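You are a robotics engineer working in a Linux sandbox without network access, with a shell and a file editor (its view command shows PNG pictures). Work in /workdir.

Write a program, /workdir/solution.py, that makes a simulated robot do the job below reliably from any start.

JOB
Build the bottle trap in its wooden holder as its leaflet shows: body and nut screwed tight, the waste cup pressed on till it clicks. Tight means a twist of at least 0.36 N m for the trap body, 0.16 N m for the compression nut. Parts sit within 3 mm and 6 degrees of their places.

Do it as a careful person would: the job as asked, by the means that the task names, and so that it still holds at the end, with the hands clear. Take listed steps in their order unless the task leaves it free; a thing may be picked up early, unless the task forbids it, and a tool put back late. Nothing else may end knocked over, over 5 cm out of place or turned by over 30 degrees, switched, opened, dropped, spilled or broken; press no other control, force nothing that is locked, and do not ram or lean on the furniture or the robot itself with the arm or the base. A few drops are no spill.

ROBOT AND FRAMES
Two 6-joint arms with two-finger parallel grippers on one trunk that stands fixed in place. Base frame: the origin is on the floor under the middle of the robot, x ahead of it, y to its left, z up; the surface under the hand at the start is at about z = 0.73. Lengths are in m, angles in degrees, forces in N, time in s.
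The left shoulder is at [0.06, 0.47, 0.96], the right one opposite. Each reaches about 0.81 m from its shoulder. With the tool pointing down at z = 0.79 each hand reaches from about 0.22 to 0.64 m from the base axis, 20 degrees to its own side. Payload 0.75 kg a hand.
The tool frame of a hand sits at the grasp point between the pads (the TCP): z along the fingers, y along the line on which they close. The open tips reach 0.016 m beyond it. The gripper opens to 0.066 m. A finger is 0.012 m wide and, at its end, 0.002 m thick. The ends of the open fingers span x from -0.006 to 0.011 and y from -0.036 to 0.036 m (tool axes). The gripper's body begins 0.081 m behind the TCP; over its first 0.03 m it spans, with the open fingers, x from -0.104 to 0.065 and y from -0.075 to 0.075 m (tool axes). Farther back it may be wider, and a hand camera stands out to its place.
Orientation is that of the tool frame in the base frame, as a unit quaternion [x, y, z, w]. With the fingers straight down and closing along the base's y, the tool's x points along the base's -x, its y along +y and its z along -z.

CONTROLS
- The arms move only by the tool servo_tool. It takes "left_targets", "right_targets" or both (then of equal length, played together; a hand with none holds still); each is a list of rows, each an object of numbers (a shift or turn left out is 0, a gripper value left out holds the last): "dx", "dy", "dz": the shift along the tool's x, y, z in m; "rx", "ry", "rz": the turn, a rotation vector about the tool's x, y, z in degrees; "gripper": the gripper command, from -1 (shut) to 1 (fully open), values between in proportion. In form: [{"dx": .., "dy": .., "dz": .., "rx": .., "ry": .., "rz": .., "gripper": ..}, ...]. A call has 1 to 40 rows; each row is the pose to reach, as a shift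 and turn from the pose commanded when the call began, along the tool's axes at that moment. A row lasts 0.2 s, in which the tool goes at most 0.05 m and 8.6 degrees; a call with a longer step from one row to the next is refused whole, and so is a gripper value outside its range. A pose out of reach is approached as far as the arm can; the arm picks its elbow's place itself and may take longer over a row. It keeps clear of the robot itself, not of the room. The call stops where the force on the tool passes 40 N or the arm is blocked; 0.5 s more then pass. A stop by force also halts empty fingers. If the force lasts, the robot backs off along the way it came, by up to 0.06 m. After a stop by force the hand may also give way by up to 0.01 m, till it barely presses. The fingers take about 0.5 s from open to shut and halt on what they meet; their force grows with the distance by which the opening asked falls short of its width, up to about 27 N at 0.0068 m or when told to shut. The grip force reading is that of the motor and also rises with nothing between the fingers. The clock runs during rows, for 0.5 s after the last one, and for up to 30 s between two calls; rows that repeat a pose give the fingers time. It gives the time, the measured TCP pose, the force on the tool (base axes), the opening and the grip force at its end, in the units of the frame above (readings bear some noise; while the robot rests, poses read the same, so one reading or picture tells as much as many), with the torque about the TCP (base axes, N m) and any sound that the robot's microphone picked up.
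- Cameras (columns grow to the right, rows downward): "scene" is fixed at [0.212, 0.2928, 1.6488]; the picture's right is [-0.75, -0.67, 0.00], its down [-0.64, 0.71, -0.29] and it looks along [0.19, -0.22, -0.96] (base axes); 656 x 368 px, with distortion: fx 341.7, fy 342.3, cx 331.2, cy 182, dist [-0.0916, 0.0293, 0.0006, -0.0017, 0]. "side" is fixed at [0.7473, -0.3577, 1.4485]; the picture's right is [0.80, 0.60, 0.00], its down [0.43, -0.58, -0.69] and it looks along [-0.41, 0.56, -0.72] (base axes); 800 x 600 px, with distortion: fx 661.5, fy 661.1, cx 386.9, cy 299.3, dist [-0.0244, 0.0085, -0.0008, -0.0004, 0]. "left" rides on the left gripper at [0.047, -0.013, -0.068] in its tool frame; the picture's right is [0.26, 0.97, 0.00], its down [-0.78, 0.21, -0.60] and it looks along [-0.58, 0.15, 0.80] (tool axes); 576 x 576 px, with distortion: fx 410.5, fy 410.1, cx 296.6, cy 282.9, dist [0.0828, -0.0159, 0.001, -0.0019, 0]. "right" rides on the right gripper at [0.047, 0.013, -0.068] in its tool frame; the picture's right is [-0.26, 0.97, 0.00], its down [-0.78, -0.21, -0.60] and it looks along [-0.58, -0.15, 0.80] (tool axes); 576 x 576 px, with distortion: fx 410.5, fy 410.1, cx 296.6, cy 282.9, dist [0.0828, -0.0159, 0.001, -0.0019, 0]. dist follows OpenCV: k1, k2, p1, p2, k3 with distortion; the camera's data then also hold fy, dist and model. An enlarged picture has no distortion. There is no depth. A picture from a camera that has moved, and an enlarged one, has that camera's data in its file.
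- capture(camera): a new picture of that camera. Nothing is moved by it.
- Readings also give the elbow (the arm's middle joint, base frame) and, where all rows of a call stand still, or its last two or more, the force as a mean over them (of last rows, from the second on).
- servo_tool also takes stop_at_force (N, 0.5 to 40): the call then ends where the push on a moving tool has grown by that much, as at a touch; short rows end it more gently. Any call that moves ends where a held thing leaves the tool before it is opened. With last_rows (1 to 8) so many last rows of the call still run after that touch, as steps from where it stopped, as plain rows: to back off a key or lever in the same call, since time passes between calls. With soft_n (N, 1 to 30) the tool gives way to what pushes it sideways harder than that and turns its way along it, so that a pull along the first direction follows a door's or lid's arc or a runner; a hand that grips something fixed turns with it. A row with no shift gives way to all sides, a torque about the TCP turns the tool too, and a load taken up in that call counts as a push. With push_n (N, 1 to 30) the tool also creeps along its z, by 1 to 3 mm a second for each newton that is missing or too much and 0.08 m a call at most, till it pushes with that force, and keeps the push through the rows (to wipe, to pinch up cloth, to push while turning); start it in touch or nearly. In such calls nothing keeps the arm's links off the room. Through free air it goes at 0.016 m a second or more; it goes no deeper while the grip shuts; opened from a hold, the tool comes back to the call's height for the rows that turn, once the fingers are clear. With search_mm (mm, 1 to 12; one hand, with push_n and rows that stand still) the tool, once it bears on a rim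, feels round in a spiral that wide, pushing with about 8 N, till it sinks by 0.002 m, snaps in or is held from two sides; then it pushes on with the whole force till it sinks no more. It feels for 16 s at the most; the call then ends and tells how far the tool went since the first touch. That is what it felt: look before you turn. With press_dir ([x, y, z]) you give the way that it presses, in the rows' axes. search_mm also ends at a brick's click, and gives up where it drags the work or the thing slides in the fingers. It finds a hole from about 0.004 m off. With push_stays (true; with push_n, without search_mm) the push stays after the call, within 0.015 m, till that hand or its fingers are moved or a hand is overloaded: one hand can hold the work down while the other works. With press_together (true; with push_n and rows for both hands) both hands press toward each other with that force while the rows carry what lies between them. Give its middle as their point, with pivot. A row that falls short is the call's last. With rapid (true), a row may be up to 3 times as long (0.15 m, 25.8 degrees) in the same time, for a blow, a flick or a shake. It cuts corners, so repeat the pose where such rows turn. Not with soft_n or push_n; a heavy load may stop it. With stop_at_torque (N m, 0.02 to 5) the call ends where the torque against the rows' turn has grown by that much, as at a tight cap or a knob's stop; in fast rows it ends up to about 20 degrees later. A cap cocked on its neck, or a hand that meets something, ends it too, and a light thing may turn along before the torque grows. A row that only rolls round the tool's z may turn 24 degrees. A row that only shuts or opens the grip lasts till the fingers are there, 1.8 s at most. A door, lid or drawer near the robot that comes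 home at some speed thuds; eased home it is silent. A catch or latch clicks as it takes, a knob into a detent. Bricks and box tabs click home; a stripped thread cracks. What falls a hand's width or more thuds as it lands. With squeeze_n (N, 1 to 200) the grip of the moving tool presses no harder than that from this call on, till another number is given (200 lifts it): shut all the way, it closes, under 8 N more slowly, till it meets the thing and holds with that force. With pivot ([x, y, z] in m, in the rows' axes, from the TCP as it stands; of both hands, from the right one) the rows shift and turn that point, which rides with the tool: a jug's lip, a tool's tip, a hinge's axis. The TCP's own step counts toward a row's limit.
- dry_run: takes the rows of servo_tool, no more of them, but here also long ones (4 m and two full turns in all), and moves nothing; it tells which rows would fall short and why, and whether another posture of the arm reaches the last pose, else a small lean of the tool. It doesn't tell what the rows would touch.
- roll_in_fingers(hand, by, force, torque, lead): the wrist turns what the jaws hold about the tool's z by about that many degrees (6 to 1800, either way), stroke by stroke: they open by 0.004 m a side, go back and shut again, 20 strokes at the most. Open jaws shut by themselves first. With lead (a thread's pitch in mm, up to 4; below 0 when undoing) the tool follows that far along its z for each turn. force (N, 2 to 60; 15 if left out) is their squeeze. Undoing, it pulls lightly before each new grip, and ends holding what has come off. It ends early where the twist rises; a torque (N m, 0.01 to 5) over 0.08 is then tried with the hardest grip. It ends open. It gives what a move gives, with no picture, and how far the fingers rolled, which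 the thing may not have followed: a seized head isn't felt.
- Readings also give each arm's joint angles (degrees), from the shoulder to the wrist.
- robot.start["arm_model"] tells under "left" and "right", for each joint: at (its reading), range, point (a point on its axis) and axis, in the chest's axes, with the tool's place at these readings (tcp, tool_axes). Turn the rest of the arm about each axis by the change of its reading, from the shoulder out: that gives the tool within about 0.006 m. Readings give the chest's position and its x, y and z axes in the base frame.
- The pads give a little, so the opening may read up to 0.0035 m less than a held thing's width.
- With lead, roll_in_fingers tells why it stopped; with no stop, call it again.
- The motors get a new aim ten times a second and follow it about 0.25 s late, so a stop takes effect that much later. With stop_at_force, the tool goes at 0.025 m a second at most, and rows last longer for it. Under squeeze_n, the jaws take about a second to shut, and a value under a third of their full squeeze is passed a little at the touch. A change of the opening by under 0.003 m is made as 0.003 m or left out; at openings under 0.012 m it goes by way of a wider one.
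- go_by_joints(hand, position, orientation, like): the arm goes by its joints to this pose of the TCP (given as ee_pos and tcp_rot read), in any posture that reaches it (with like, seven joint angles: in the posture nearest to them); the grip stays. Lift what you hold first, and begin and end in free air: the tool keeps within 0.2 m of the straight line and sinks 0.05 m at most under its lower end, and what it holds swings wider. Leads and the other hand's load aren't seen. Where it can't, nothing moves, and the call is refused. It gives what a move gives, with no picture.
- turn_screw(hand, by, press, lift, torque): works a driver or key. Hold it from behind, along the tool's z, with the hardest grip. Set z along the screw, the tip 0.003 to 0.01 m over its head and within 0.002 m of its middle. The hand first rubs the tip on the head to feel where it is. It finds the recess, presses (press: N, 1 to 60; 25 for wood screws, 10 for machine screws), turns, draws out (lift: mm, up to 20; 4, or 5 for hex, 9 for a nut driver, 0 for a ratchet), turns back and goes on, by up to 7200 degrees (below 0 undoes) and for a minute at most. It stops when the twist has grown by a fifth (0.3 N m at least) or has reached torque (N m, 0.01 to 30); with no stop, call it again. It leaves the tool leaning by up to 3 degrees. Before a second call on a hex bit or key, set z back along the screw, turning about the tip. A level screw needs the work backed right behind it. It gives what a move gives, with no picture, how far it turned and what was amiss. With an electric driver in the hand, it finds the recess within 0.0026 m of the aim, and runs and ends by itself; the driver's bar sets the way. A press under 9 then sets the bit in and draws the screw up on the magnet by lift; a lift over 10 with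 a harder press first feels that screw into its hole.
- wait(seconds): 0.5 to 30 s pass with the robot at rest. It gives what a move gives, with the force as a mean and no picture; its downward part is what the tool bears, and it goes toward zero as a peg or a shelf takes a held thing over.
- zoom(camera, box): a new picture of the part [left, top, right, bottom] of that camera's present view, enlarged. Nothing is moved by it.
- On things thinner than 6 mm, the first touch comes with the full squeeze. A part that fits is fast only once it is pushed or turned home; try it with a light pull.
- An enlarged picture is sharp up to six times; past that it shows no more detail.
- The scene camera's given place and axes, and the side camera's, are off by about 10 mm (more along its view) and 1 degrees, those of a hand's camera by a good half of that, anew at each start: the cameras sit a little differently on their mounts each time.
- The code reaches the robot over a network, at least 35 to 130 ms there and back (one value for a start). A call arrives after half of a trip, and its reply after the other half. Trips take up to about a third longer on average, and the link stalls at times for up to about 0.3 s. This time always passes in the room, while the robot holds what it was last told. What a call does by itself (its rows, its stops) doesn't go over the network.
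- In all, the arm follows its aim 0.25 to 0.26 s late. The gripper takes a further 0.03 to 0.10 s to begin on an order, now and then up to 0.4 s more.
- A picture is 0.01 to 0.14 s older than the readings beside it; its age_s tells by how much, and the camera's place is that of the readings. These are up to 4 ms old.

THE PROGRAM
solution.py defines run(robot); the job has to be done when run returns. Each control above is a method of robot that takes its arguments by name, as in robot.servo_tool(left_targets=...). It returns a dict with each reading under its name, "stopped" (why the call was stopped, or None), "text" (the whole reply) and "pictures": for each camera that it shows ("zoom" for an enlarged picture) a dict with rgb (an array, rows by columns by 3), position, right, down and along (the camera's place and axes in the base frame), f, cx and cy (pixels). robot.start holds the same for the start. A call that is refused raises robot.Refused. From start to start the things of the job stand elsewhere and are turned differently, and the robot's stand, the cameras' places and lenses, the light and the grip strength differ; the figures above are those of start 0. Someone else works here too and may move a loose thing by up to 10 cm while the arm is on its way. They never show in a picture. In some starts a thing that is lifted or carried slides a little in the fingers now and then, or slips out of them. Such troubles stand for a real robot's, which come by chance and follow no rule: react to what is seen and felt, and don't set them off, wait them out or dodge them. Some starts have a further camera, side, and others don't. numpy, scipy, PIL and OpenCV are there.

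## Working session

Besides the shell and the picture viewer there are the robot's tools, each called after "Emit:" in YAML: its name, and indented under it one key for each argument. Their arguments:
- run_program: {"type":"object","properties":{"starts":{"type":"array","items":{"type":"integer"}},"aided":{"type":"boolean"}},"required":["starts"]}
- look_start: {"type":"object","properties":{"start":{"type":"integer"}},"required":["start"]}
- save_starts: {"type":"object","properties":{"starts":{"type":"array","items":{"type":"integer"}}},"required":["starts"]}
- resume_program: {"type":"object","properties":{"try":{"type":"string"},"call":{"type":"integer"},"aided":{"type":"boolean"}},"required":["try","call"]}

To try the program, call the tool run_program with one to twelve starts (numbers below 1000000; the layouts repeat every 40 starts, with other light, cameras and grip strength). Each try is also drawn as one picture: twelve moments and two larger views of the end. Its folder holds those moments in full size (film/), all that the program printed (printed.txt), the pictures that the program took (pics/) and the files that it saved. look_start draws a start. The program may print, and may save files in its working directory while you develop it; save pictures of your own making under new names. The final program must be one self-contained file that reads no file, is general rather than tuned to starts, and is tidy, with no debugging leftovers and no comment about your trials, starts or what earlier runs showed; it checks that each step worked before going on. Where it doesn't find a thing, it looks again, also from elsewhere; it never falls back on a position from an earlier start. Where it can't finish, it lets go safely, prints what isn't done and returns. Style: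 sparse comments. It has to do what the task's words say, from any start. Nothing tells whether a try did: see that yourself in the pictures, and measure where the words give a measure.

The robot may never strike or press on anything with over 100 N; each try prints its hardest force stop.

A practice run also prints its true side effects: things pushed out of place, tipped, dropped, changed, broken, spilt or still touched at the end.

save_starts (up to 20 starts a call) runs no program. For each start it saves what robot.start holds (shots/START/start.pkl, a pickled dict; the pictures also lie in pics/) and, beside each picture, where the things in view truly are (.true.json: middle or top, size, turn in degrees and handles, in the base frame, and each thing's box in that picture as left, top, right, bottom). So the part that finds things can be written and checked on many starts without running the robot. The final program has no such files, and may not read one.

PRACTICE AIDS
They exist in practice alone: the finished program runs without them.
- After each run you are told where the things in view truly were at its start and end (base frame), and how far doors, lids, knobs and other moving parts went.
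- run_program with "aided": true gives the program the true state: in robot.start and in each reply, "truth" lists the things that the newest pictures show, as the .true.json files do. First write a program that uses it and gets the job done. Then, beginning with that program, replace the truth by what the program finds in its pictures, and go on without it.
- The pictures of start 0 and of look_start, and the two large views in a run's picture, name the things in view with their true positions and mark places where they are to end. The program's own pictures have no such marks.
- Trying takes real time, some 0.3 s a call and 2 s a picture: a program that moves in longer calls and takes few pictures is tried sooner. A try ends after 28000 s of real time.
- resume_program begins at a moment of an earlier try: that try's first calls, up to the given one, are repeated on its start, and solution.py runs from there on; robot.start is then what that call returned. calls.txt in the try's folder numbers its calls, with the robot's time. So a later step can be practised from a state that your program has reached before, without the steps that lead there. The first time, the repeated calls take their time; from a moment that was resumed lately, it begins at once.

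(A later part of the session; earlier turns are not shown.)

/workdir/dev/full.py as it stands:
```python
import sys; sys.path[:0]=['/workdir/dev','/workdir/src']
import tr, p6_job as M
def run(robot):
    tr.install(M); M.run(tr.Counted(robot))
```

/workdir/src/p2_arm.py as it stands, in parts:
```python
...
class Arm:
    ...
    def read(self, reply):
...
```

Emit:
run_program:
  starts: [58,59,81,83,85,87,89,90,92,94,96,97]

```text
start 58: the program ran to its end; ended at 1340 s after 863 calls; force stops 0; side effects: none; picture: runs/081_start58/film.png
truly, at the start (base frame, m): trap bowl middle [0.361, 0.153, 0.76], turned -20.0 degrees; bowl seal middle [0.271, 0.113, 0.746], turned -93.0 degrees; inlet tube middle [0.449, -0.11, 0.782], turned 81.0 degrees; tube seal middle [0.266, 0.033, 0.747], turned -93.0 degrees; basket strainer middle [0.277, -0.069, 0.744], turned -39.0 degrees; trap body middle [0.551, 0.257, 0.756], turned -77.0 degrees; compression nut middle [0.607, 0.057, 0.742], turned 163.0 degrees; waste cup middle [0.369, -0.066, 0.749], turned -111.0 degrees; seal rest middle [0.269, 0.078, 0.737], turned -3.0 degrees; tube stand middle [0.525, -0.035, 0.747], turned -90.0 degrees; soap tank middle [0.31, 0.41, 0.753], turned -90.0 degrees; drip dish middle [0.395, 0.41, 0.738], turned -90.0 degrees; bristle head middle [0.49, 0.41, 0.749], turned -90.0 degrees
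truly, at the end (base frame, m): trap bowl middle [0.435, 0.09, 0.768], turned 88.0 degrees; bowl seal middle [0.435, 0.09, 0.784], turned -83.0 degrees; inlet tube middle [0.435, 0.091, 0.853], turned 9.0 degrees; tube seal middle [0.435, 0.091, 0.872], turned -76.0 degrees; basket strainer middle [0.435, 0.092, 0.929], turned 130.0 degrees; trap body middle [0.435, 0.079, 0.826], turned -88.0 degrees; compression nut middle [0.435, 0.09, 0.867], turned -60.0 degrees; waste cup middle [0.435, 0.091, 0.911], turned -103.0 degrees; plate divider middle [0.375, -0.48, 0.778], turned -90.0 degrees; green tea towel middle [0.401, 0.759, 0.754], its own corners [[0.395, 0.777, 0.733], [0.488, 0.649, 0.745], [0.32, 0.685, 0.733], [0.36, 0.893, 0.733]], 23% lying open; plate divider middle [0.415, -0.48, 0.778], turned -90.0 degrees; soap tank middle [0.31, 0.41, 0.753], turned -90.0 degrees; plate divider middle [0.455, -0.48, 0.778], turned -90.0 degrees; plate divider middle [0.495, -0.48, 0.778], turned -90.0 degrees; divider block middle [0.455, -0.48, 0.741], turned -90.0 degrees; drip dish middle [0.395, 0.41, 0.738], turned -90.0 degrees
The trap is built.

start 59: the program ran to its end; ended at 1269 s after 869 calls; force stops 0; side effects: none; picture: runs/081_start59/film.png
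truly, at the start (base frame, m): trap bowl middle [0.549, 0.053, 0.76], turned 40.0 degrees; bowl seal middle [0.319, 0.158, 0.746], turned -93.0 degrees; inlet tube middle [0.403, 0.015, 0.782], turned 66.0 degrees; tube seal middle [0.315, 0.078, 0.747], turned -93.0 degrees; basket strainer middle [0.367, 0.303, 0.744], turned 76.0 degrees; trap body middle [0.541, 0.238, 0.756], turned -127.0 degrees; compression nut middle [0.432, -0.079, 0.742], turned -119.0 degrees; waste cup middle [0.306, -0.041, 0.749], turned 124.0 degrees; drip dish middle [0.395, 0.41, 0.738], turned -90.0 degrees; bristle head middle [0.49, 0.41, 0.749], turned -90.0 degrees; soap tank middle [0.31, 0.41, 0.753], turned -90.0 degrees; tank cap middle [0.565, 0.41, 0.739], turned -90.0 degrees; seal rest middle [0.317, 0.123, 0.737], turned -3.0 degrees; tube stand middle [0.525, -0.035, 0.747], turned -90.0 degrees; trap leaflet middle [0.774, 0.09, 0.863], turned -90.0 degrees
truly, at the end (base frame, m): trap bowl middle [0.435, 0.09, 0.768], turned -33.0 degrees; bowl seal middle [0.435, 0.09, 0.784], turned 3.0 degrees; inlet tube middle [0.435, 0.089, 0.853], turned 103.0 degrees; tube seal middle [0.436, 0.089, 0.872], turned 41.0 degrees; basket strainer middle [0.435, 0.09, 0.929], turned 155.0 degrees; trap body middle [0.435, 0.078, 0.826], turned -89.0 degrees; compression nut middle [0.435, 0.09, 0.867], turned 51.0 degrees; waste cup middle [0.435, 0.089, 0.911], turned 134.0 degrees; plate divider middle [0.375, -0.48, 0.778], turned -90.0 degrees; green tea towel middle [0.401, 0.759, 0.754], its own corners [[0.395, 0.777, 0.733], [0.489, 0.649, 0.745], [0.32, 0.684, 0.733], [0.361, 0.892, 0.733]], 23% lying open; plate divider middle [0.415, -0.48, 0.778], turned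 -90.0 degrees; soap tank middle [0.31, 0.41, 0.753], turned -90.0 degrees; plate divider middle [0.455, -0.48, 0.778], turned -90.0 degrees; plate divider middle [0.495, -0.48, 0.778], turned -90.0 degrees; divider block middle [0.455, -0.48, 0.741], turned -90.0 degrees; drip dish middle [0.395, 0.41, 0.738], turned -90.0 degrees
The trap is built.

start 81: the program ran to its end; ended at 1277 s after 899 calls; force stops 0; side effects: none; picture: runs/081_start81/film.png
truly, at the start (base frame, m): trap bowl middle [0.607, -0.086, 0.76], turned -13.0 degrees; bowl seal middle [0.347, -0.006, 0.746], turned -80.0 degrees; inlet tube middle [0.395, -0.231, 0.782], turned 7.0 degrees; tube seal middle [0.361, -0.084, 0.747], turned -80.0 degrees; basket strainer middle [0.367, 0.097, 0.744], turned 102.0 degrees; trap body middle [0.595, 0.13, 0.756], turned 166.0 degrees; compression nut middle [0.478, 0.092, 0.742], turned 161.0 degrees; waste cup middle [0.581, -0.261, 0.749], turned 91.0 degrees; seal rest middle [0.353, -0.04, 0.737], turned 10.0 degrees; soap tank middle [0.36, 0.26, 0.753], turned -90.0 degrees; tube stand middle [0.575, -0.185, 0.747], turned -90.0 degrees; drip dish middle [0.445, 0.26, 0.738], turned -90.0 degrees; bristle head middle [0.54, 0.26, 0.749], turned -90.0 degrees
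truly, at the end (base frame, m): trap bowl middle [0.485, -0.06, 0.768], turned -33.0 degrees; bowl seal middle [0.486, -0.06, 0.784], turned -44.0 degrees; inlet tube middle [0.485, -0.059, 0.853], turned -34.0 degrees; tube seal middle [0.485, -0.059, 0.872], turned -37.0 degrees; basket strainer middle [0.483, -0.06, 0.929], turned 92.0 degrees; trap body middle [0.485, -0.071, 0.826], turned -88.0 degrees; compression nut middle [0.485, -0.06, 0.867], turned -99.0 degrees; waste cup middle [0.485, -0.059, 0.911], turned 142.0 degrees; plate divider middle [0.425, -0.63, 0.778], turned -90.0 degrees; plate divider middle [0.465, -0.63, 0.778], turned -90.0 degrees; green tea towel middle [0.451, 0.609, 0.754], its own corners [[0.445, 0.627, 0.733], [0.539, 0.499, 0.745], [0.37, 0.534, 0.733], [0.411, 0.742, 0.733]], 23% lying open; plate divider middle [0.505, -0.63, 0.778], turned -90.0 degrees; divider block middle [0.505, -0.63, 0.741], turned -90.0 degrees; plate divider middle [0.545, -0.63, 0.778], turned -90.0 degrees
The trap is built.

start 83: the program ran to its end; ended at 1590 s after 1037 calls; force stops 0; side effects: none; picture: runs/081_start83/film.png
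truly, at the start (base frame, m): trap bowl middle [0.582, 0.187, 0.76], turned 3.0 degrees; bowl seal middle [0.312, -0.036, 0.746], turned -84.0 degrees; inlet tube middle [0.368, -0.077, 0.753], turned 93.0 degrees; tube seal middle [0.321, -0.116, 0.747], turned -84.0 degrees; basket strainer middle [0.397, 0.053, 0.744], turned -53.0 degrees; trap body middle [0.656, -0.016, 0.756], turned 50.0 degrees; compression nut middle [0.672, -0.254, 0.742], turned -95.0 degrees; waste cup middle [0.669, -0.127, 0.749], turned -128.0 degrees; seal rest middle [0.316, -0.071, 0.737], turned 6.0 degrees; tube stand middle [0.575, -0.185, 0.747], turned -90.0 degrees; soap tank middle [0.36, 0.26, 0.753], turned -90.0 degrees; drip dish middle [0.445, 0.26, 0.738], turned -90.0 degrees; bristle head middle [0.54, 0.26, 0.749], turned -90.0 degrees
truly, at the end (base frame, m): trap bowl middle [0.485, -0.06, 0.768], turned 27.0 degrees; bowl seal middle [0.485, -0.06, 0.784], turned 95.0 degrees; inlet tube middle [0.485, -0.059, 0.853], turned -17.0 degrees; tube seal middle [0.484, -0.059, 0.872], turned -164.0 degrees; basket strainer middle [0.484, -0.06, 0.929], turned -58.0 degrees; trap body middle [0.484, -0.071, 0.826], turned -93.0 degrees; compression nut middle [0.485, -0.06, 0.867], turned 105.0 degrees; waste cup middle [0.485, -0.059, 0.911], turned -108.0 degrees; plate divider middle [0.425, -0.63, 0.778], turned -90.0 degrees; plate divider middle [0.465, -0.63, 0.778], turned -90.0 degrees; green tea towel middle [0.451, 0.609, 0.754], its own corners [[0.445, 0.627, 0.733], [0.538, 0.499, 0.745], [0.37, 0.535, 0.733], [0.41, 0.743, 0.733]], 23% lying open; plate divider middle [0.505, -0.63, 0.778], turned -90.0 degrees; divider block middle [0.505,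 -0.63, 0.741], turned -90.0 degrees; plate divider middle [0.545, -0.63, 0.778], turned -90.0 degrees
Trouble: the left arm was stopped: stopped in row 16 (left hand): the held thing left the tool; the commanded pose is now the measured one
The trap is built.

start 85: the program ran to its end; ended at 1303 s after 849 calls; force stops 0; side effects: none; picture: runs/081_start85/film.png
truly, at the start (base frame, m): trap bowl middle [0.432, 0.151, 0.76], turned -14.0 degrees; bowl seal middle [0.289, 0.11, 0.746], turned -100.0 degrees; inlet tube middle [0.374, -0.063, 0.782], turned -23.0 degrees; tube seal middle [0.275, 0.031, 0.747], turned -100.0 degrees; basket strainer middle [0.316, 0.222, 0.744], turned -90.0 degrees; trap body middle [0.487, 0.25, 0.756], turned 176.0 degrees; compression nut middle [0.274, -0.185, 0.742], turned -154.0 degrees; waste cup middle [0.578, 0.059, 0.749], turned 4.0 degrees; tube stand middle [0.525, -0.085, 0.747], turned -90.0 degrees; seal rest middle [0.283, 0.075, 0.737], turned -10.0 degrees; soap tank middle [0.31, 0.36, 0.753], turned -90.0 degrees; drip dish middle [0.395, 0.36, 0.738], turned -90.0 degrees; plate divider middle [0.375, -0.53, 0.778], turned -90.0 degrees; plate divider middle [0.415, -0.53, 0.778], turned -90.0 degrees; plate divider middle [0.455, -0.53, 0.778], turned -90.0 degrees; bristle head middle [0.49, 0.36, 0.749], turned -90.0 degrees
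truly, at the end (base frame, m): trap bowl middle [0.435, 0.04, 0.768], turned -93.0 degrees; bowl seal middle [0.436, 0.04, 0.784], turned 10.0 degrees; inlet tube middle [0.436, 0.041, 0.853], turned -26.0 degrees; tube seal middle [0.436, 0.041, 0.872], turned -43.0 degrees; basket strainer middle [0.436, 0.04, 0.929], turned 30.0 degrees; trap body middle [0.435, 0.029, 0.826], turned -90.0 degrees; compression nut middle [0.435, 0.04, 0.867], turned 149.0 degrees; waste cup middle [0.436, 0.041, 0.911], turned -18.0 degrees; plate divider middle [0.375, -0.53, 0.778], turned -90.0 degrees; green tea towel middle [0.401, 0.709, 0.754], its own corners [[0.395, 0.727, 0.733], [0.489, 0.599, 0.745], [0.32, 0.634, 0.733], [0.361, 0.842, 0.733]], 23% lying open; plate divider middle [0.415, -0.53, 0.778], turned -90.0 degrees; plate divider middle [0.455, -0.53, 0.778], turned -90.0 degrees; plate divider middle [0.495, -0.53, 0.778], turned -90.0 degrees; divider block middle [0.455, -0.53, 0.741], turned -90.0 degrees; soap tank middle [0.31, 0.36, 0.753], turned -90.0 degrees; plate divider middle [0.535, -0.53, 0.778], turned -90.0 degrees
Trouble: the cup is not where it was
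The trap is built.

start 87: the program ran to its end; ended at 1400 s after 906 calls; force stops 0; side effects: none; picture: runs/081_start87/film.png
truly, at the start (base frame, m): trap bowl middle [0.298, 0.042, 0.76], turned 98.0 degrees; bowl seal middle [0.319, -0.075, 0.746], turned -90.0 degrees; inlet tube middle [0.489, -0.339, 0.782], turned 46.0 degrees; tube seal middle [0.32, -0.155, 0.747], turned -90.0 degrees; basket strainer middle [0.391, 0.076, 0.744], turned -159.0 degrees; trap body middle [0.528, 0.05, 0.756], turned 3.0 degrees; compression nut middle [0.547, -0.074, 0.742], turned -68.0 degrees; waste cup middle [0.375, -0.275, 0.749], turned -36.0 degrees; soap tank middle [0.31, 0.21, 0.753], turned -90.0 degrees; drip dish middle [0.395, 0.21, 0.738], turned -90.0 degrees; seal rest middle [0.32, -0.11, 0.737], turned 0.0 degrees; bristle head middle [0.49, 0.21, 0.749], turned -90.0 degrees; tube stand middle [0.525, -0.235, 0.747], turned -90.0 degrees; tank cap middle [0.565, 0.21, 0.739], turned -90.0 degrees; trap leaflet middle [0.724, -0.103, 0.863], turned -94.0 degrees
truly, at the end (base frame, m): trap bowl middle [0.435, -0.11, 0.768], turned 146.0 degrees; bowl seal middle [0.435, -0.11, 0.784], turned -103.0 degrees; inlet tube middle [0.435, -0.11, 0.853], turned 134.0 degrees; tube seal middle [0.435, -0.11, 0.872], turned 27.0 degrees; basket strainer middle [0.435, -0.11, 0.929], turned -178.0 degrees; trap body middle [0.435, -0.121, 0.826], turned -91.0 degrees; compression nut middle [0.435, -0.11, 0.867], turned -88.0 degrees; waste cup middle [0.435, -0.11, 0.911], turned 3.0 degrees; plate divider middle [0.375, -0.68, 0.778], turned -90.0 degrees; plate divider middle [0.415, -0.68, 0.778], turned -90.0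 degrees; plate divider middle [0.455, -0.68, 0.778], turned -90.0 degrees; green tea towel middle [0.401, 0.559, 0.754], its own corners [[0.395, 0.577, 0.733], [0.489, 0.449, 0.745], [0.32, 0.484, 0.733], [0.361, 0.692, 0.733]], 23% lying open; plate divider middle [0.495, -0.68, 0.778], turned -90.0 degrees; divider block middle [0.455, -0.68, 0.741], turned -90.0 degrees; plate divider middle [0.535, -0.68, 0.778], turned -90.0 degrees
The trap is built.

start 89: the program ran to its end; ended at 1289 s after 822 calls; force stops 0; side effects: none; picture: runs/081_start89/film.png
truly, at the start (base frame, m): trap bowl middle [0.503, 0.309, 0.76], turned 82.0 degrees; bowl seal middle [0.301, 0.161, 0.746], turned -120.0 degrees; inlet tube middle [0.57, 0.063, 0.782], turned -179.0 degrees; tube seal middle [0.261, 0.092, 0.747], turned -120.0 degrees; basket strainer middle [0.433, 0.233, 0.744], turned -179.0 degrees; trap body middle [0.56, 0.16, 0.756], turned 141.0 degrees; compression nut middle [0.416, -0.076, 0.742], turned -172.0 degrees; waste cup middle [0.287, -0.077, 0.749], turned 73.0 degrees; drip dish middle [0.395, 0.41, 0.738], turned -90.0 degrees; bristle head middle [0.49, 0.41, 0.749], turned -90.0 degrees; soap tank middle [0.31, 0.41, 0.753], turned -90.0 degrees; tank cap middle [0.565, 0.41, 0.739], turned -90.0 degrees; tube stand middle [0.525, -0.035, 0.747], turned -90.0 degrees; seal rest middle [0.283, 0.131, 0.737], turned -30.0 degrees; trap leaflet middle [0.763, 0.178, 0.863], turned -95.0 degrees
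truly, at the end (base frame, m): trap bowl middle [0.435, 0.09, 0.768], turned 26.0 degrees; bowl seal middle [0.435, 0.089, 0.784], turned -42.0 degrees; inlet tube middle [0.436, 0.09, 0.853], turned -171.0 degrees; tube seal middle [0.435, 0.09, 0.872], turned 29.0 degrees; basket strainer middle [0.435, 0.091, 0.929], turned 153.0 degrees; trap body middle [0.435, 0.078, 0.826], turned -89.0 degrees; compression nut middle [0.435, 0.09, 0.867], turned 17.0 degrees; waste cup middle [0.436, 0.09, 0.911], turned 114.0 degrees; plate divider middle [0.375, -0.48, 0.778], turned -90.0 degrees; green tea towel middle [0.401, 0.759, 0.754], its own corners [[0.395, 0.777, 0.733], [0.489, 0.649, 0.745], [0.32, 0.684, 0.733], [0.361, 0.892, 0.733]], 23% lying open; plate divider middle [0.415, -0.48, 0.778], turned -90.0 degrees; plate divider middle [0.455, -0.48, 0.778], turned -90.0 degrees; soap tank middle [0.31, 0.41, 0.753], turned -90.0 degrees; plate divider middle [0.495, -0.48, 0.778], turned -90.0 degrees; divider block middle [0.455, -0.48, 0.741], turned -90.0 degrees
The trap is built.

start 90: the program ran to its end; ended at 1359 s after 824 calls; force stops 0; side effects: none; picture: runs/081_start90/film.png
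truly, at the start (base frame, m): trap bowl middle [0.56, -0.007, 0.76], turned -120.0 degrees; bowl seal middle [0.3, 0.019, 0.746], turned -110.0 degrees; inlet tube middle [0.265, -0.163, 0.782], turned -175.0 degrees; tube seal middle [0.273, -0.056, 0.747], turned -110.0 degrees; basket strainer middle [0.341, 0.207, 0.744], turned -70.0 degrees; trap body middle [0.548, 0.142, 0.756], turned 117.0 degrees; compression nut middle [0.399, -0.093, 0.742], turned -156.0 degrees; waste cup middle [0.39, -0.2, 0.749], turned -14.0 degrees; soap tank middle [0.31, 0.31, 0.753], turned -90.0 degrees; tube stand middle [0.525, -0.135, 0.747], turned -90.0 degrees; seal rest middle [0.288, -0.014, 0.737], turned -20.0 degrees; drip dish middle [0.395, 0.31, 0.738], turned -90.0 degrees; bristle head middle [0.49, 0.31, 0.749], turned -90.0 degrees; tank cap middle [0.565, 0.31, 0.739], turned -90.0 degrees; plate divider middle [0.375, -0.58, 0.778], turned -90.0 degrees; plate divider middle [0.415, -0.58, 0.778], turned -90.0 degrees
truly, at the end (base frame, m): trap bowl middle [0.435, -0.01, 0.768], turned -93.0 degrees; bowl seal middle [0.435, -0.009, 0.784], turned -137.0 degrees; inlet tube middle [0.436, -0.01, 0.853], turned 117.0 degrees; tube seal middle [0.436, -0.01, 0.872], turned -59.0 degrees; basket strainer middle [0.435, -0.01, 0.929], turned -160.0 degrees; trap body middle [0.435, -0.021, 0.826], turned -88.0 degrees; compression nut middle [0.435, -0.01, 0.867], turned -35.0 degrees; waste cup middle [0.436, -0.01, 0.911], turned -73.0 degrees; plate divider middle [0.375, -0.58, 0.778], turned -90.0 degrees; plate divider middle [0.415, -0.58, 0.778], turned -90.0 degrees; green tea towel middle [0.401, 0.659, 0.754], its own corners [[0.395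, 0.677, 0.733], [0.488, 0.549, 0.745], [0.32, 0.585, 0.733], [0.36, 0.793, 0.733]], 23% lying open; plate divider middle [0.455, -0.58, 0.778], turned -90.0 degrees; plate divider middle [0.495, -0.58, 0.778], turned -90.0 degrees; divider block middle [0.455, -0.58, 0.741], turned -90.0 degrees; plate divider middle [0.535, -0.58, 0.778], turned -90.0 degrees
Trouble: the nut is not tight
The trap is built.

start 92: the program ran to its end; ended at 1347 s after 828 calls; force stops 0; side effects: none; picture: runs/081_start92/film.png
truly, at the start (base frame, m): trap bowl middle [0.578, 0.059, 0.76], turned 135.0 degrees; bowl seal middle [0.258, 0.005, 0.746], turned -85.0 degrees; inlet tube middle [0.387, 0.014, 0.79], turned 54.0 degrees; tube seal middle [0.265, -0.075, 0.747], turned -85.0 degrees; basket strainer middle [0.311, 0.22, 0.744], turned 167.0 degrees; trap body middle [0.593, 0.216, 0.756], turned -99.0 degrees; compression nut middle [0.607, -0.126, 0.742], turned 150.0 degrees; waste cup middle [0.454, 0.191, 0.749], turned -55.0 degrees; seal rest middle [0.261, -0.03, 0.737], turned 5.0 degrees; soap tank middle [0.31, 0.36, 0.753], turned -90.0 degrees; tube stand middle [0.525, -0.085, 0.747], turned -90.0 degrees; drip dish middle [0.395, 0.36, 0.738], turned -90.0 degrees; bristle head middle [0.49, 0.36, 0.749], turned -90.0 degrees; tank cap middle [0.565, 0.36, 0.739], turned -90.0 degrees
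truly, at the end (base frame, m): trap bowl middle [0.435, 0.04, 0.768], turned 87.0 degrees; bowl seal middle [0.435, 0.04, 0.784], turned -8.0 degrees; inlet tube middle [0.436, 0.041, 0.853], turned 2.0 degrees; tube seal middle [0.436, 0.041, 0.872], turned -35.0 degrees; basket strainer middle [0.436, 0.04, 0.929], turned 12.0 degrees; trap body middle [0.436, 0.029, 0.826], turned -87.0 degrees; compression nut middle [0.435, 0.04, 0.867], turned 29.0 degrees; waste cup middle [0.436, 0.041, 0.911], turned -14.0 degrees; plate divider middle [0.375, -0.53, 0.778], turned -90.0 degrees; green tea towel middle [0.401, 0.709, 0.754], its own corners [[0.395, 0.727, 0.733], [0.489, 0.599, 0.745], [0.32, 0.634, 0.733], [0.361, 0.842, 0.733]], 23% lying open; plate divider middle [0.415, -0.53, 0.778], turned -90.0 degrees; plate divider middle [0.455, -0.53, 0.778], turned -90.0 degrees; plate divider middle [0.495, -0.53, 0.778], turned -90.0 degrees; divider block middle [0.455, -0.53, 0.741], turned -90.0 degrees; soap tank middle [0.31, 0.36, 0.753], turned -90.0 degrees; plate divider middle [0.535, -0.53, 0.778], turned -90.0 degrees
The trap is built.

start 94: the program ran to its end; ended at 1424 s after 934 calls; force stops 0; side effects: none; picture: runs/081_start94/film.png
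truly, at the start (base frame, m): trap bowl middle [0.576, 0.095, 0.76], turned -44.0 degrees; bowl seal middle [0.312, -0.027, 0.746], turned -92.0 degrees; inlet tube middle [0.326, -0.329, 0.782], turned -57.0 degrees; tube seal middle [0.31, -0.107, 0.747], turned -92.0 degrees; basket strainer middle [0.362, 0.106, 0.744], turned 73.0 degrees; trap body middle [0.613, -0.073, 0.756], turned 146.0 degrees; compression nut middle [0.658, -0.275, 0.742], turned -36.0 degrees; waste cup middle [0.427, -0.229, 0.749], turned -90.0 degrees; soap tank middle [0.36, 0.21, 0.753], turned -90.0 degrees; seal rest middle [0.311, -0.062, 0.737], turned -2.0 degrees; drip dish middle [0.445, 0.21, 0.738], turned -90.0 degrees; tube stand middle [0.575, -0.235, 0.747], turned -90.0 degrees; bristle head middle [0.54, 0.21, 0.749], turned -90.0 degrees; tank cap middle [0.615, 0.21, 0.739], turned -90.0 degrees
truly, at the end (base frame, m): trap bowl middle [0.485, -0.11, 0.768], turned 27.0 degrees; bowl seal middle [0.485, -0.11, 0.784], turned 175.0 degrees; inlet tube middle [0.485, -0.111, 0.853], turned -109.0 degrees; tube seal middle [0.485, -0.111, 0.872], turned -163.0 degrees; basket strainer middle [0.485, -0.111, 0.929], turned 24.0 degrees; trap body middle [0.486, -0.121, 0.826], turned -86.0 degrees; compression nut middle [0.485, -0.11, 0.867], turned 174.0 degrees; waste cup middle [0.485, -0.111, 0.911], turned -139.0 degrees; plate divider middle [0.425, -0.68, 0.778], turned -90.0 degrees; plate divider middle [0.465, -0.68, 0.778], turned -90.0 degrees; green tea towel middle [0.451, 0.559, 0.754], its own corners [[0.445, 0.577, 0.733], [0.539, 0.449, 0.745], [0.37, 0.484, 0.733], [0.411, 0.692, 0.733]], 23% lying open; plate divider middle [0.505, -0.68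, 0.778], turned -90.0 degrees; divider block middle [0.505, -0.68, 0.741], turned -90.0 degrees; plate divider middle [0.545, -0.68, 0.778], turned -90.0 degrees
Trouble: the bowl is not where it should be
The trap is built.

start 96: the program ran to its end; ended at 1288 s after 868 calls; force stops 0; side effects: none; picture: runs/081_start96/film.png
truly, at the start (base frame, m): trap bowl middle [0.509, 0.148, 0.76], turned 122.0 degrees; bowl seal middle [0.33, 0.05, 0.746], turned -97.0 degrees; inlet tube middle [0.573, -0.02, 0.782], turned 70.0 degrees; tube seal middle [0.32, -0.029, 0.747], turned -97.0 degrees; basket strainer middle [0.303, 0.15, 0.744], turned 77.0 degrees; trap body middle [0.455, -0.155, 0.756], turned 130.0 degrees; compression nut middle [0.438, -0.274, 0.742], turned 176.0 degrees; waste cup middle [0.318, -0.191, 0.749], turned 6.0 degrees; soap tank middle [0.36, 0.26, 0.753], turned -90.0 degrees; seal rest middle [0.326, 0.015, 0.737], turned -7.0 degrees; drip dish middle [0.445, 0.26, 0.738], turned -90.0 degrees; bristle head middle [0.54, 0.26, 0.749], turned -90.0 degrees; tube stand middle [0.575, -0.185, 0.747], turned -90.0 degrees; tank cap middle [0.615, 0.26, 0.739], turned -90.0 degrees
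truly, at the end (base frame, m): trap bowl middle [0.485, -0.06, 0.768], turned 26.0 degrees; bowl seal middle [0.484, -0.06, 0.784], turned -138.0 degrees; inlet tube middle [0.485, -0.06, 0.853], turned 80.0 degrees; tube seal middle [0.484, -0.06, 0.872], turned -156.0 degrees; basket strainer middle [0.484, -0.06, 0.929], turned 38.0 degrees; trap body middle [0.485, -0.071, 0.826], turned -91.0 degrees; compression nut middle [0.485, -0.06, 0.867], turned -55.0 degrees; waste cup middle [0.485, -0.06, 0.911], turned -74.0 degrees; plate divider middle [0.425, -0.63, 0.778], turned -90.0 degrees; plate divider middle [0.465, -0.63, 0.778], turned -90.0 degrees; green tea towel middle [0.451, 0.609, 0.754], its own corners [[0.445, 0.627, 0.733], [0.539, 0.499, 0.745], [0.37, 0.534, 0.733], [0.411, 0.742, 0.733]], 23% lying open; plate divider middle [0.505, -0.63, 0.778], turned -90.0 degrees; divider block middle [0.505, -0.63, 0.741], turned -90.0 degrees; plate divider middle [0.545, -0.63, 0.778], turned -90.0 degrees
The trap is built.

start 97: the program ran to its end; ended at 1461 s after 929 calls; force stops 0; side effects: none; picture: runs/081_start97/film.png
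truly, at the start (base frame, m): trap bowl middle [0.415, 0.207, 0.76], turned -78.0 degrees; bowl seal middle [0.334, 0.07, 0.746], turned -90.0 degrees; inlet tube middle [0.308, -0.112, 0.782], turned -111.0 degrees; tube seal middle [0.334, -0.01, 0.747], turned -90.0 degrees; basket strainer middle [0.611, 0.059, 0.744], turned 2.0 degrees; trap body middle [0.622, 0.201, 0.756], turned 126.0 degrees; compression nut middle [0.448, -0.073, 0.742], turned -156.0 degrees; waste cup middle [0.32, 0.171, 0.749], turned 135.0 degrees; soap tank middle [0.36, 0.36, 0.753], turned -90.0 degrees; seal rest middle [0.334, 0.035, 0.737], turned 0.0 degrees; drip dish middle [0.445, 0.36, 0.738], turned -90.0 degrees; bristle head middle [0.54, 0.36, 0.749], turned -90.0 degrees; tank cap middle [0.615, 0.36, 0.739], turned -90.0 degrees; tube stand middle [0.575, -0.085, 0.747], turned -90.0 degrees
truly, at the end (base frame, m): trap bowl middle [0.485, 0.04, 0.768], turned -153.0 degrees; bowl seal middle [0.485, 0.04, 0.784], turned -17.0 degrees; inlet tube middle [0.485, 0.04, 0.853], turned -101.0 degrees; tube seal middle [0.485, 0.04, 0.872], turned -120.0 degrees; basket strainer middle [0.484, 0.039, 0.929], turned 53.0 degrees; trap body middle [0.485, 0.029, 0.826], turned -87.0 degrees; compression nut middle [0.485, 0.04, 0.867], turned -47.0 degrees; waste cup middle [0.485, 0.04, 0.911], turned 65.0 degrees; plate divider middle [0.425, -0.53, 0.778], turned -90.0 degrees; green tea towel middle [0.451, 0.709, 0.754], its own corners [[0.445, 0.727, 0.733], [0.538, 0.599, 0.745], [0.37, 0.635, 0.733], [0.41, 0.843, 0.733]], 23% lying open; plate divider middle [0.465, -0.53, 0.778], turned -90.0 degrees; plate divider middle [0.505, -0.53, 0.778], turned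 -90.0 degrees
Trouble: the left arm was stopped: stopped in row 7 (left hand): the held thing left the tool; the commanded pose is now the measured one
Trouble: the bowl is not where it was
The trap is built.
```

```bash
cd /workdir; kill $(cat /tmp/free.pid); sort -n /tmp/free.log | tail -1; cp solution.py /tmp/built_081.py; cp -r src src_081; cp dev/full.py solution.py; grep -h "wind" runs/079_start5[0356]/log.txt runs/079_start47/log.txt | grep -v "torques\( -\?0\.[01][0-9]\)* w" | cut -c1-190
```

```text
2034
    wind 72.00000000000001 torques 0.12 0.11 0.16 0.06 0.07 0.11 0.06 0.07 0.07 0.06 0.11 0.07 0.04 0.07 0.07 0.02 0.18 0.27 w 39.5 F [ 1.3  0.4 -7.7]
    wind 10.0 torques 0.32 0.39 0.48 0.60 w 56.9 F [20.1 22.8  1.1]
    wind 59.99999999999999 torques 0.04 0.06 0.05 0.11 0.04 0.04 -0.01 0.10 0.03 0.13 0.13 0.17 0.23 0.23 0.25 w 52.5 F [17.3 17.9  0.3]
    wind 7.499999999999999 torques 0.32 0.31 0.64 w 51.2 F [-12.5 -17.2   2.3]
    wind 96.00000000000004 torques 0.13 0.04 0.03 0.13 0.14 0.09 0.05 0.09 0.08 0.04 0.12 0.05 0.07 0.06 0.08 0.09 0.09 0.12 0.07 0.09 0.12 0.12 0.14 0.31 w 39.5 F [-8.2 -9.8  4. ]
    wind 10.0 torques 0.29 0.41 0.52 0.65 w 57.0 F [-0.6  0.   8. ]
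    wind 88.00000000000003 torques 0.06 0.04 0.10 0.07 0.06 0.09 0.05 0.07 0.09 0.06 0.05 0.07 0.08 0.05 0.08 0.05 0.05 0.10 0.19 0.24 0.24 0.31 w 51.0 F [-7.2 -7.1  2.8]
    wind 5.0 torques 0.29 0.38 w 51.1 F [-7.2 -6.6  4.8]
    wind 152.0000000000001 torques 0.13 0.12 0.11 0.08 0.05 0.03 0.07 0.07 0.06 0.10 0.11 0.08 0.07 0.07 0.07 0.11 0.07 0.07 0.06 0.10 0.12 0.08 0.09 0.06 0.10 0.19 0.35 w 39.5 F [-18.1  14.
    wind 17.5 torques 0.29 0.40 0.50 0.41 0.29 0.57 0.69 w 56.2 F [-18.2  13.   -0.6]
    wind 137.0000000000001 torques 0.08 0.01 0.07 0.06 0.05 0.03 0.04 0.05 0.03 0.08 0.04 0.06 0.04 0.05 0.03 0.04 0.03 0.07 0.01 0.05 0.08 0.13 0.18 0.17 0.22 0.28 w 52.8 F [-17.4  13.6  -0
    wind 20.0 torques 0.23 0.27 0.25 0.32 0.35 0.37 0.24 0.44 w 51.7 F [ 16.2 -16.6  -1.4]
    wind 140.0 torques 0.07 0.01 0.08 0.10 0.04 0.06 0.09 0.12 0.18 0.21 w 40.6 F [-16.4 -23.    0.9]
    wind 72.00000000000001 torques 0.06 0.07 0.10 0.05 0.10 0.09 -0.00 0.02 0.11 0.06 0.03 0.03 0.07 0.03 0.04 0.04 0.14 0.30 w 40.3 F [-3.7 -6.   3.5]
    wind 10.0 torques 0.32 0.40 0.53 0.66 w 56.8 F [-3.2 -3.7 -7.5]
    wind 140.0 torques 0.02 -0.01 0.09 0.05 -0.05 0.05 0.03 0.07 0.12 0.22 w 52.8 F [-16.7 -22.    1.3]
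    wind 76.00000000000001 torques 0.02 0.00 0.01 -0.03 -0.03 -0.06 -0.03 -0.04 -0.05 -0.06 0.00 0.06 0.12 0.18 0.21 0.20 0.24 0.23 0.59 w 51.2 F [3.2 2.1 7.5]
    wind 5.0 torques 0.36 0.74 w 52.8 F [ 7.5  5.7 -1. ]
    wind 104.00000000000006 torques 0.07 0.08 0.09 0.06 0.11 0.13 0.06 0.12 0.09 0.12 0.11 0.04 0.08 0.13 0.03 0.07 0.09 0.12 0.10 0.14 0.07 0.10 0.10 0.14 0.21 0.32 w 39.5 F [-9.9 -7.6  2.8
    wind 10.0 torques 0.39 0.44 0.51 0.68 w 56.9 F [-3.8 -3.8  4.7]
    wind 84.00000000000003 torques 0.06 0.07 0.00 0.08 0.06 0.07 0.05 0.08 0.04 0.05 0.06 0.08 0.06 0.07 0.04 0.09 0.09 0.18 0.15 0.24 0.31 w 52.5 F [ 5.6  4.4 11.2]
    wind 14.999999999999998 torques 0.32 0.34 0.34 0.35 0.35 0.59 w 51.7 F [ 3.   2.3 -3.8]
```

Emit:
run_program:
  starts: [90,130,94]

```text
start 90: the program ran to its end; ended at 1341 s after 819 calls; force stops 0; side effects: none; picture: runs/082_start90/film.png
truly, at the start (base frame, m): trap bowl middle [0.56, -0.007, 0.76], turned -120.0 degrees; bowl seal middle [0.3, 0.019, 0.746], turned -110.0 degrees; inlet tube middle [0.265, -0.163, 0.782], turned -175.0 degrees; tube seal middle [0.273, -0.056, 0.747], turned -110.0 degrees; basket strainer middle [0.341, 0.207, 0.744], turned -70.0 degrees; trap body middle [0.548, 0.142, 0.756], turned 117.0 degrees; compression nut middle [0.399, -0.093, 0.742], turned -156.0 degrees; waste cup middle [0.39, -0.2, 0.749], turned -14.0 degrees; soap tank middle [0.31, 0.31, 0.753], turned -90.0 degrees; tube stand middle [0.525, -0.135, 0.747], turned -90.0 degrees; seal rest middle [0.288, -0.014, 0.737], turned -20.0 degrees; drip dish middle [0.395, 0.31, 0.738], turned -90.0 degrees; bristle head middle [0.49, 0.31, 0.749], turned -90.0 degrees; tank cap middle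 [0.565, 0.31, 0.739], turned -90.0 degrees; plate divider middle [0.375, -0.58, 0.778], turned -90.0 degrees; plate divider middle [0.415, -0.58, 0.778], turned -90.0 degrees
truly, at the end (base frame, m): trap bowl middle [0.435, -0.01, 0.768], turned -93.0 degrees; bowl seal middle [0.435, -0.009, 0.784], turned -135.0 degrees; inlet tube middle [0.435, -0.009, 0.853], turned 116.0 degrees; tube seal middle [0.435, -0.009, 0.872], turned -70.0 degrees; basket strainer middle [0.434, -0.009, 0.929], turned -160.0 degrees; trap body middle [0.435, -0.021, 0.826], turned -91.0 degrees; compression nut middle [0.435, -0.01, 0.867], turned -37.0 degrees; waste cup middle [0.435, -0.009, 0.911], turned -33.0 degrees; plate divider middle [0.375, -0.58, 0.778], turned -90.0 degrees; plate divider middle [0.415, -0.58, 0.778], turned -90.0 degrees; green tea towel middle [0.401, 0.659, 0.754], its own corners [[0.395, 0.677, 0.733], [0.488, 0.549, 0.745], [0.32, 0.585, 0.733], [0.36, 0.793, 0.733]], 23% lying open; plate divider middle [0.455, -0.58, 0.778], turned -90.0 degrees; plate divider middle [0.495, -0.58, 0.778], turned -90.0 degrees; divider block middle [0.455, -0.58, 0.741], turned -90.0 degrees; plate divider middle [0.535, -0.58, 0.778], turned -90.0 degrees
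Trouble: the cup is not where it was
The trap is built.

start 130: the program ran to its end; ended at 1221 s after 812 calls; force stops 0; side effects: none; picture: runs/082_start130/film.png
truly, at the start (base frame, m): trap bowl middle [0.56, -0.007, 0.76], turned -120.0 degrees; bowl seal middle [0.3, 0.019, 0.746], turned -110.0 degrees; inlet tube middle [0.265, -0.163, 0.782], turned -175.0 degrees; tube seal middle [0.273, -0.056, 0.747], turned -110.0 degrees; basket strainer middle [0.341, 0.207, 0.744], turned -70.0 degrees; trap body middle [0.548, 0.141, 0.756], turned 117.0 degrees; compression nut middle [0.399, -0.093, 0.742], turned -156.0 degrees; waste cup middle [0.39, -0.2, 0.749], turned -14.0 degrees; seal rest middle [0.288, -0.014, 0.737], turned -20.0 degrees; soap tank middle [0.31, 0.31, 0.753], turned -90.0 degrees; drip dish middle [0.395, 0.31, 0.738], turned -90.0 degrees; bristle head middle [0.49, 0.31, 0.749], turned -90.0 degrees; tube stand middle [0.525, -0.135, 0.747], turned -90.0 degrees; tank cap middle [0.565, 0.31, 0.739], turned -90.0 degrees
truly, at the end (base frame, m): trap bowl middle [0.435, -0.01, 0.768], turned -153.0 degrees; bowl seal middle [0.435, -0.009, 0.784], turned -148.0 degrees; inlet tube middle [0.435, -0.009, 0.853], turned 122.0 degrees; tube seal middle [0.434, -0.01, 0.872], turned -74.0 degrees; basket strainer middle [0.435, -0.01, 0.929], turned -160.0 degrees; trap body middle [0.435, -0.022, 0.826], turned -90.0 degrees; compression nut middle [0.435, -0.01, 0.867], turned -28.0 degrees; waste cup middle [0.435, -0.009, 0.911], turned -75.0 degrees; plate divider middle [0.375, -0.58, 0.778], turned -90.0 degrees; plate divider middle [0.415, -0.58, 0.778], turned -90.0 degrees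; plate divider middle [0.455, -0.58, 0.778], turned -90.0 degrees; plate divider middle [0.495, -0.58, 0.778], turned -90.0 degrees; divider block middle [0.455, -0.58, 0.741], turned -90.0 degrees; plate divider middle [0.535, -0.58, 0.778], turned -90.0 degrees
The trap is built.

start 94: the program ran to its end; ended at 1388 s after 949 calls; force stops 0; side effects: none; picture: runs/082_start94/film.png
truly, at the start (base frame, m): trap bowl middle [0.576, 0.095, 0.76], turned -44.0 degrees; bowl seal middle [0.312, -0.027, 0.746], turned -92.0 degrees; inlet tube middle [0.326, -0.329, 0.782], turned -57.0 degrees; tube seal middle [0.31, -0.107, 0.747], turned -92.0 degrees; basket strainer middle [0.362, 0.106, 0.744], turned 73.0 degrees; trap body middle [0.613, -0.073, 0.756], turned 146.0 degrees; compression nut middle [0.658, -0.275, 0.742], turned -36.0 degrees; waste cup middle [0.427, -0.229, 0.749], turned -90.0 degrees; soap tank middle [0.36, 0.21, 0.753], turned -90.0 degrees; seal rest middle [0.311, -0.062, 0.737], turned -2.0 degrees; drip dish middle [0.445, 0.21, 0.738], turned -90.0 degrees; tube stand middle [0.575, -0.235, 0.747], turned -90.0 degrees; bristle head middle [0.54, 0.21, 0.749], turned -90.0 degrees; tank cap middle [0.615, 0.21, 0.739], turned -90.0 degrees
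truly, at the end (base frame, m): trap bowl middle [0.485, -0.11, 0.768], turned -33.0 degrees; bowl seal middle [0.485, -0.11, 0.784], turned -108.0 degrees; inlet tube middle [0.485, -0.109, 0.853], turned -123.0 degrees; tube seal middle [0.485, -0.109, 0.872], turned -160.0 degrees; basket strainer middle [0.485, -0.11, 0.929], turned 26.0 degrees; trap body middle [0.485, -0.121, 0.826], turned -89.0 degrees; compression nut middle [0.485, -0.11, 0.867], turned -177.0 degrees; waste cup middle [0.485, -0.109, 0.911], turned -139.0 degrees; plate divider middle [0.425, -0.68, 0.778], turned -90.0 degrees; plate divider middle [0.465, -0.68, 0.778], turned -90.0 degrees; green tea towel middle [0.451, 0.559, 0.754], its own corners [[0.445, 0.577, 0.733], [0.539, 0.449, 0.745], [0.37, 0.484, 0.733], [0.411, 0.692, 0.733]], 23% lying open; plate divider middle [0.505, -0.68, 0.778], turned -90.0 degrees; divider block middle [0.505, -0.68, 0.741], turned -90.0 degrees; plate divider middle [0.545, -0.68, 0.778], turned -90.0 degrees
Trouble: the right arm was stopped: stopped in row 6 (right hand): the held thing left the tool; the commanded pose is now the measured one
The trap is built.
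```

```bash
cd /workdir; grep -l crack runs/*/log.txt | head; grep -h "reply" runs/07[2-9]*/log.txt runs/082*/log.txt | sed 's/[0-9.]\+/N/g' | sort | uniq -c | sort -rn | head -12 | cut -c1-200; echo; grep -h "wind.*w 5[0-3]\." runs/0[678]*/log.txt | awk '{n=0; for(i=4;i<=NF&&$i!="w";i++)n++; if(n<=12 && $2<31){s=""; for(i=4;$i!="w";i++)s=s" "$i; print s}}' | sort -k1,1 | awk '{print NF": "$0}' | sort -n | cut -c1-90 | column -c 200 | head -50; grep -B8 -A8 "see FAIL" runs/082_start90/log.txt | cut -c1-170
```

```text
     17     reply None {'heard': 'snap'}
      3     reply stopped in row N (right hand): the held thing left the tool; the commanded pose is now the measured one {}
      2     reply stopped in row N (left hand): the held thing left the tool; the commanded pose is now the measured one {}
      1     reply None {'heard': 'thud, thud'}
      1     reply None {'heard': 'thud'}

    grip 0.0 -> 51.8 31N
    wind 5.0 torques 0.33 0.59 w 51.8 F [ 2.7  0.9 -7.7]
    grip 65.8 -> 65.7 0N
  see examine nut d [-0.3  0.1 -0.   0.2  0.  -0. ] at [449.2 -17.4 856.3] lean 0.2 0.82 457 sh 0.66 #50 col 8/8
  inspect nut [54.6  1.4  0. ] t=1151 c=686
checkpoint nut call 686
survey missing set() t=1161 c=694
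take cup right w 60 lean 20 [-29.9  31.5 105.5 -29.1  44.6  97.5] t=1161 c=694
  see FAIL spot cup 0.15 534 #51
   !! take: the cup is not where it was
checkpoint trouble697 call 697
let go [None, None]
    grip 66.0 -> 65.7 0N
survey missing {'cup'} t=1182 c=708
seek cup t=1182 c=708
  see examine cup d [-1.2  0.3  0.7 -0.1  0.1 -0. ] at [ 498.7 -227.2  730.7] lean 0.1 0.88 726 sh 1.00 #52 col 3/21
  sought cup True t=1191 c=720bash: column: command not found
```

```bash
cd /workdir; python - <<'E'
import glob,re
N=[];B=[]
for f in sorted(glob.glob('runs/0[678]*/log.txt')):
    L=open(f).read().split('\n'); last=None;kind=None
    for i,l in enumerate(L):
        m=re.match(r'  stroke (\w+) \w+ (\d+)',l)
        if m: kind=(m[1],int(m[2]))
        m=re.match(r'    wind (\S+) torques (.*) w (\S+)',l)
        if m and kind and kind[1]<=30:
            (N if kind[0]=='nut' else B).append((f.split('/')[1],[float(x) for x in m[2].split()]))
for X in (N,B):
    print(len(X))
    for r,t in sorted(X,key=lambda x:-len(x[1]))[:14]: print(r,t)
    print('last',sorted(round(t[-1],2) for r,t in X))
E
```

```text
24
065_start16 [0.14, 0.17, 0.24, 0.31, 0.3, 0.31, 0.33, 0.29, 0.46]
072_start52 [0.27, 0.24, 0.24, 0.29, 0.28, 0.35, 0.31, 0.64]
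074_start44 [0.27, 0.26, 0.29, 0.35, 0.36, 0.34, 0.35, 0.55]
079_start55 [0.23, 0.27, 0.25, 0.32, 0.35, 0.37, 0.24, 0.44]
065_start15 [0.16, 0.24, 0.26, 0.25, 0.27, 0.31, 0.38]
071_start14 [0.27, 0.38, 0.32, 0.31, 0.29, 0.25, 0.5]
071_start15 [0.24, 0.34, 0.32, 0.34, 0.34, 0.33, 0.53]
071_start19 [0.29, 0.32, 0.32, 0.34, 0.35, 0.34, 0.48]
082_start94 [0.21, 0.22, 0.21, 0.35, 0.26, 0.28, 0.5]
072_start40 [0.3, 0.31, 0.33, 0.33, 0.33, 0.64]
072_start46 [0.27, 0.28, 0.31, 0.32, 0.34, 0.39]
079_start47 [0.32, 0.34, 0.34, 0.35, 0.35, 0.59]
065_start17 [0.21, 0.23, 0.28, 0.36, 0.55]
070_start16 [0.3, 0.36, 0.32, 0.32, 0.55]
last [0.38, 0.38, 0.39, 0.4, 0.44, 0.46, 0.46, 0.47, 0.47, 0.48, 0.48, 0.5, 0.5, 0.53, 0.55, 0.55, 0.55, 0.56, 0.59, 0.59, 0.64, 0.64, 0.64, 0.74]
25
071_start14 [0.23, 0.28, 0.35, 0.54, 0.54, 0.42, 0.56, 0.68]
065_start17 [0.34, 0.39, 0.51, 0.48, 0.51, 0.52, 0.66]
071_start15 [0.13, 0.33, 0.47, 0.56, 0.54, 0.54, 0.74]
079_start55 [0.29, 0.4, 0.5, 0.41, 0.29, 0.57, 0.69]
079_start57 [0.2, 0.34, 0.45, 0.3, 0.39, 0.51, 0.62]
072_start40 [0.31, 0.33, 0.48, 0.36, 0.47, 0.67]
072_start48 [0.39, 0.49, 0.51, 0.39, 0.52, 0.63]
072_start52 [0.34, 0.47, 0.48, 0.51, 0.35, 0.6]
073_start40 [0.27, 0.44, 0.51, 0.57, 0.31, 0.6]
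065_start15 [0.24, 0.37, 0.48, 0.6]
070_start16 [0.24, 0.41, 0.46, 0.62]
072_start42 [0.29, 0.41, 0.53, 0.7]
072_start44 [0.32, 0.43, 0.56, 0.62]
079_start47 [0.39, 0.44, 0.51, 0.68]
last [0.59, 0.59, 0.59, 0.6, 0.6, 0.6, 0.6, 0.6, 0.62, 0.62, 0.62, 0.62, 0.63, 0.63, 0.65, 0.66, 0.66, 0.67, 0.67, 0.68, 0.68, 0.69, 0.7, 0.74, 0.75]
```

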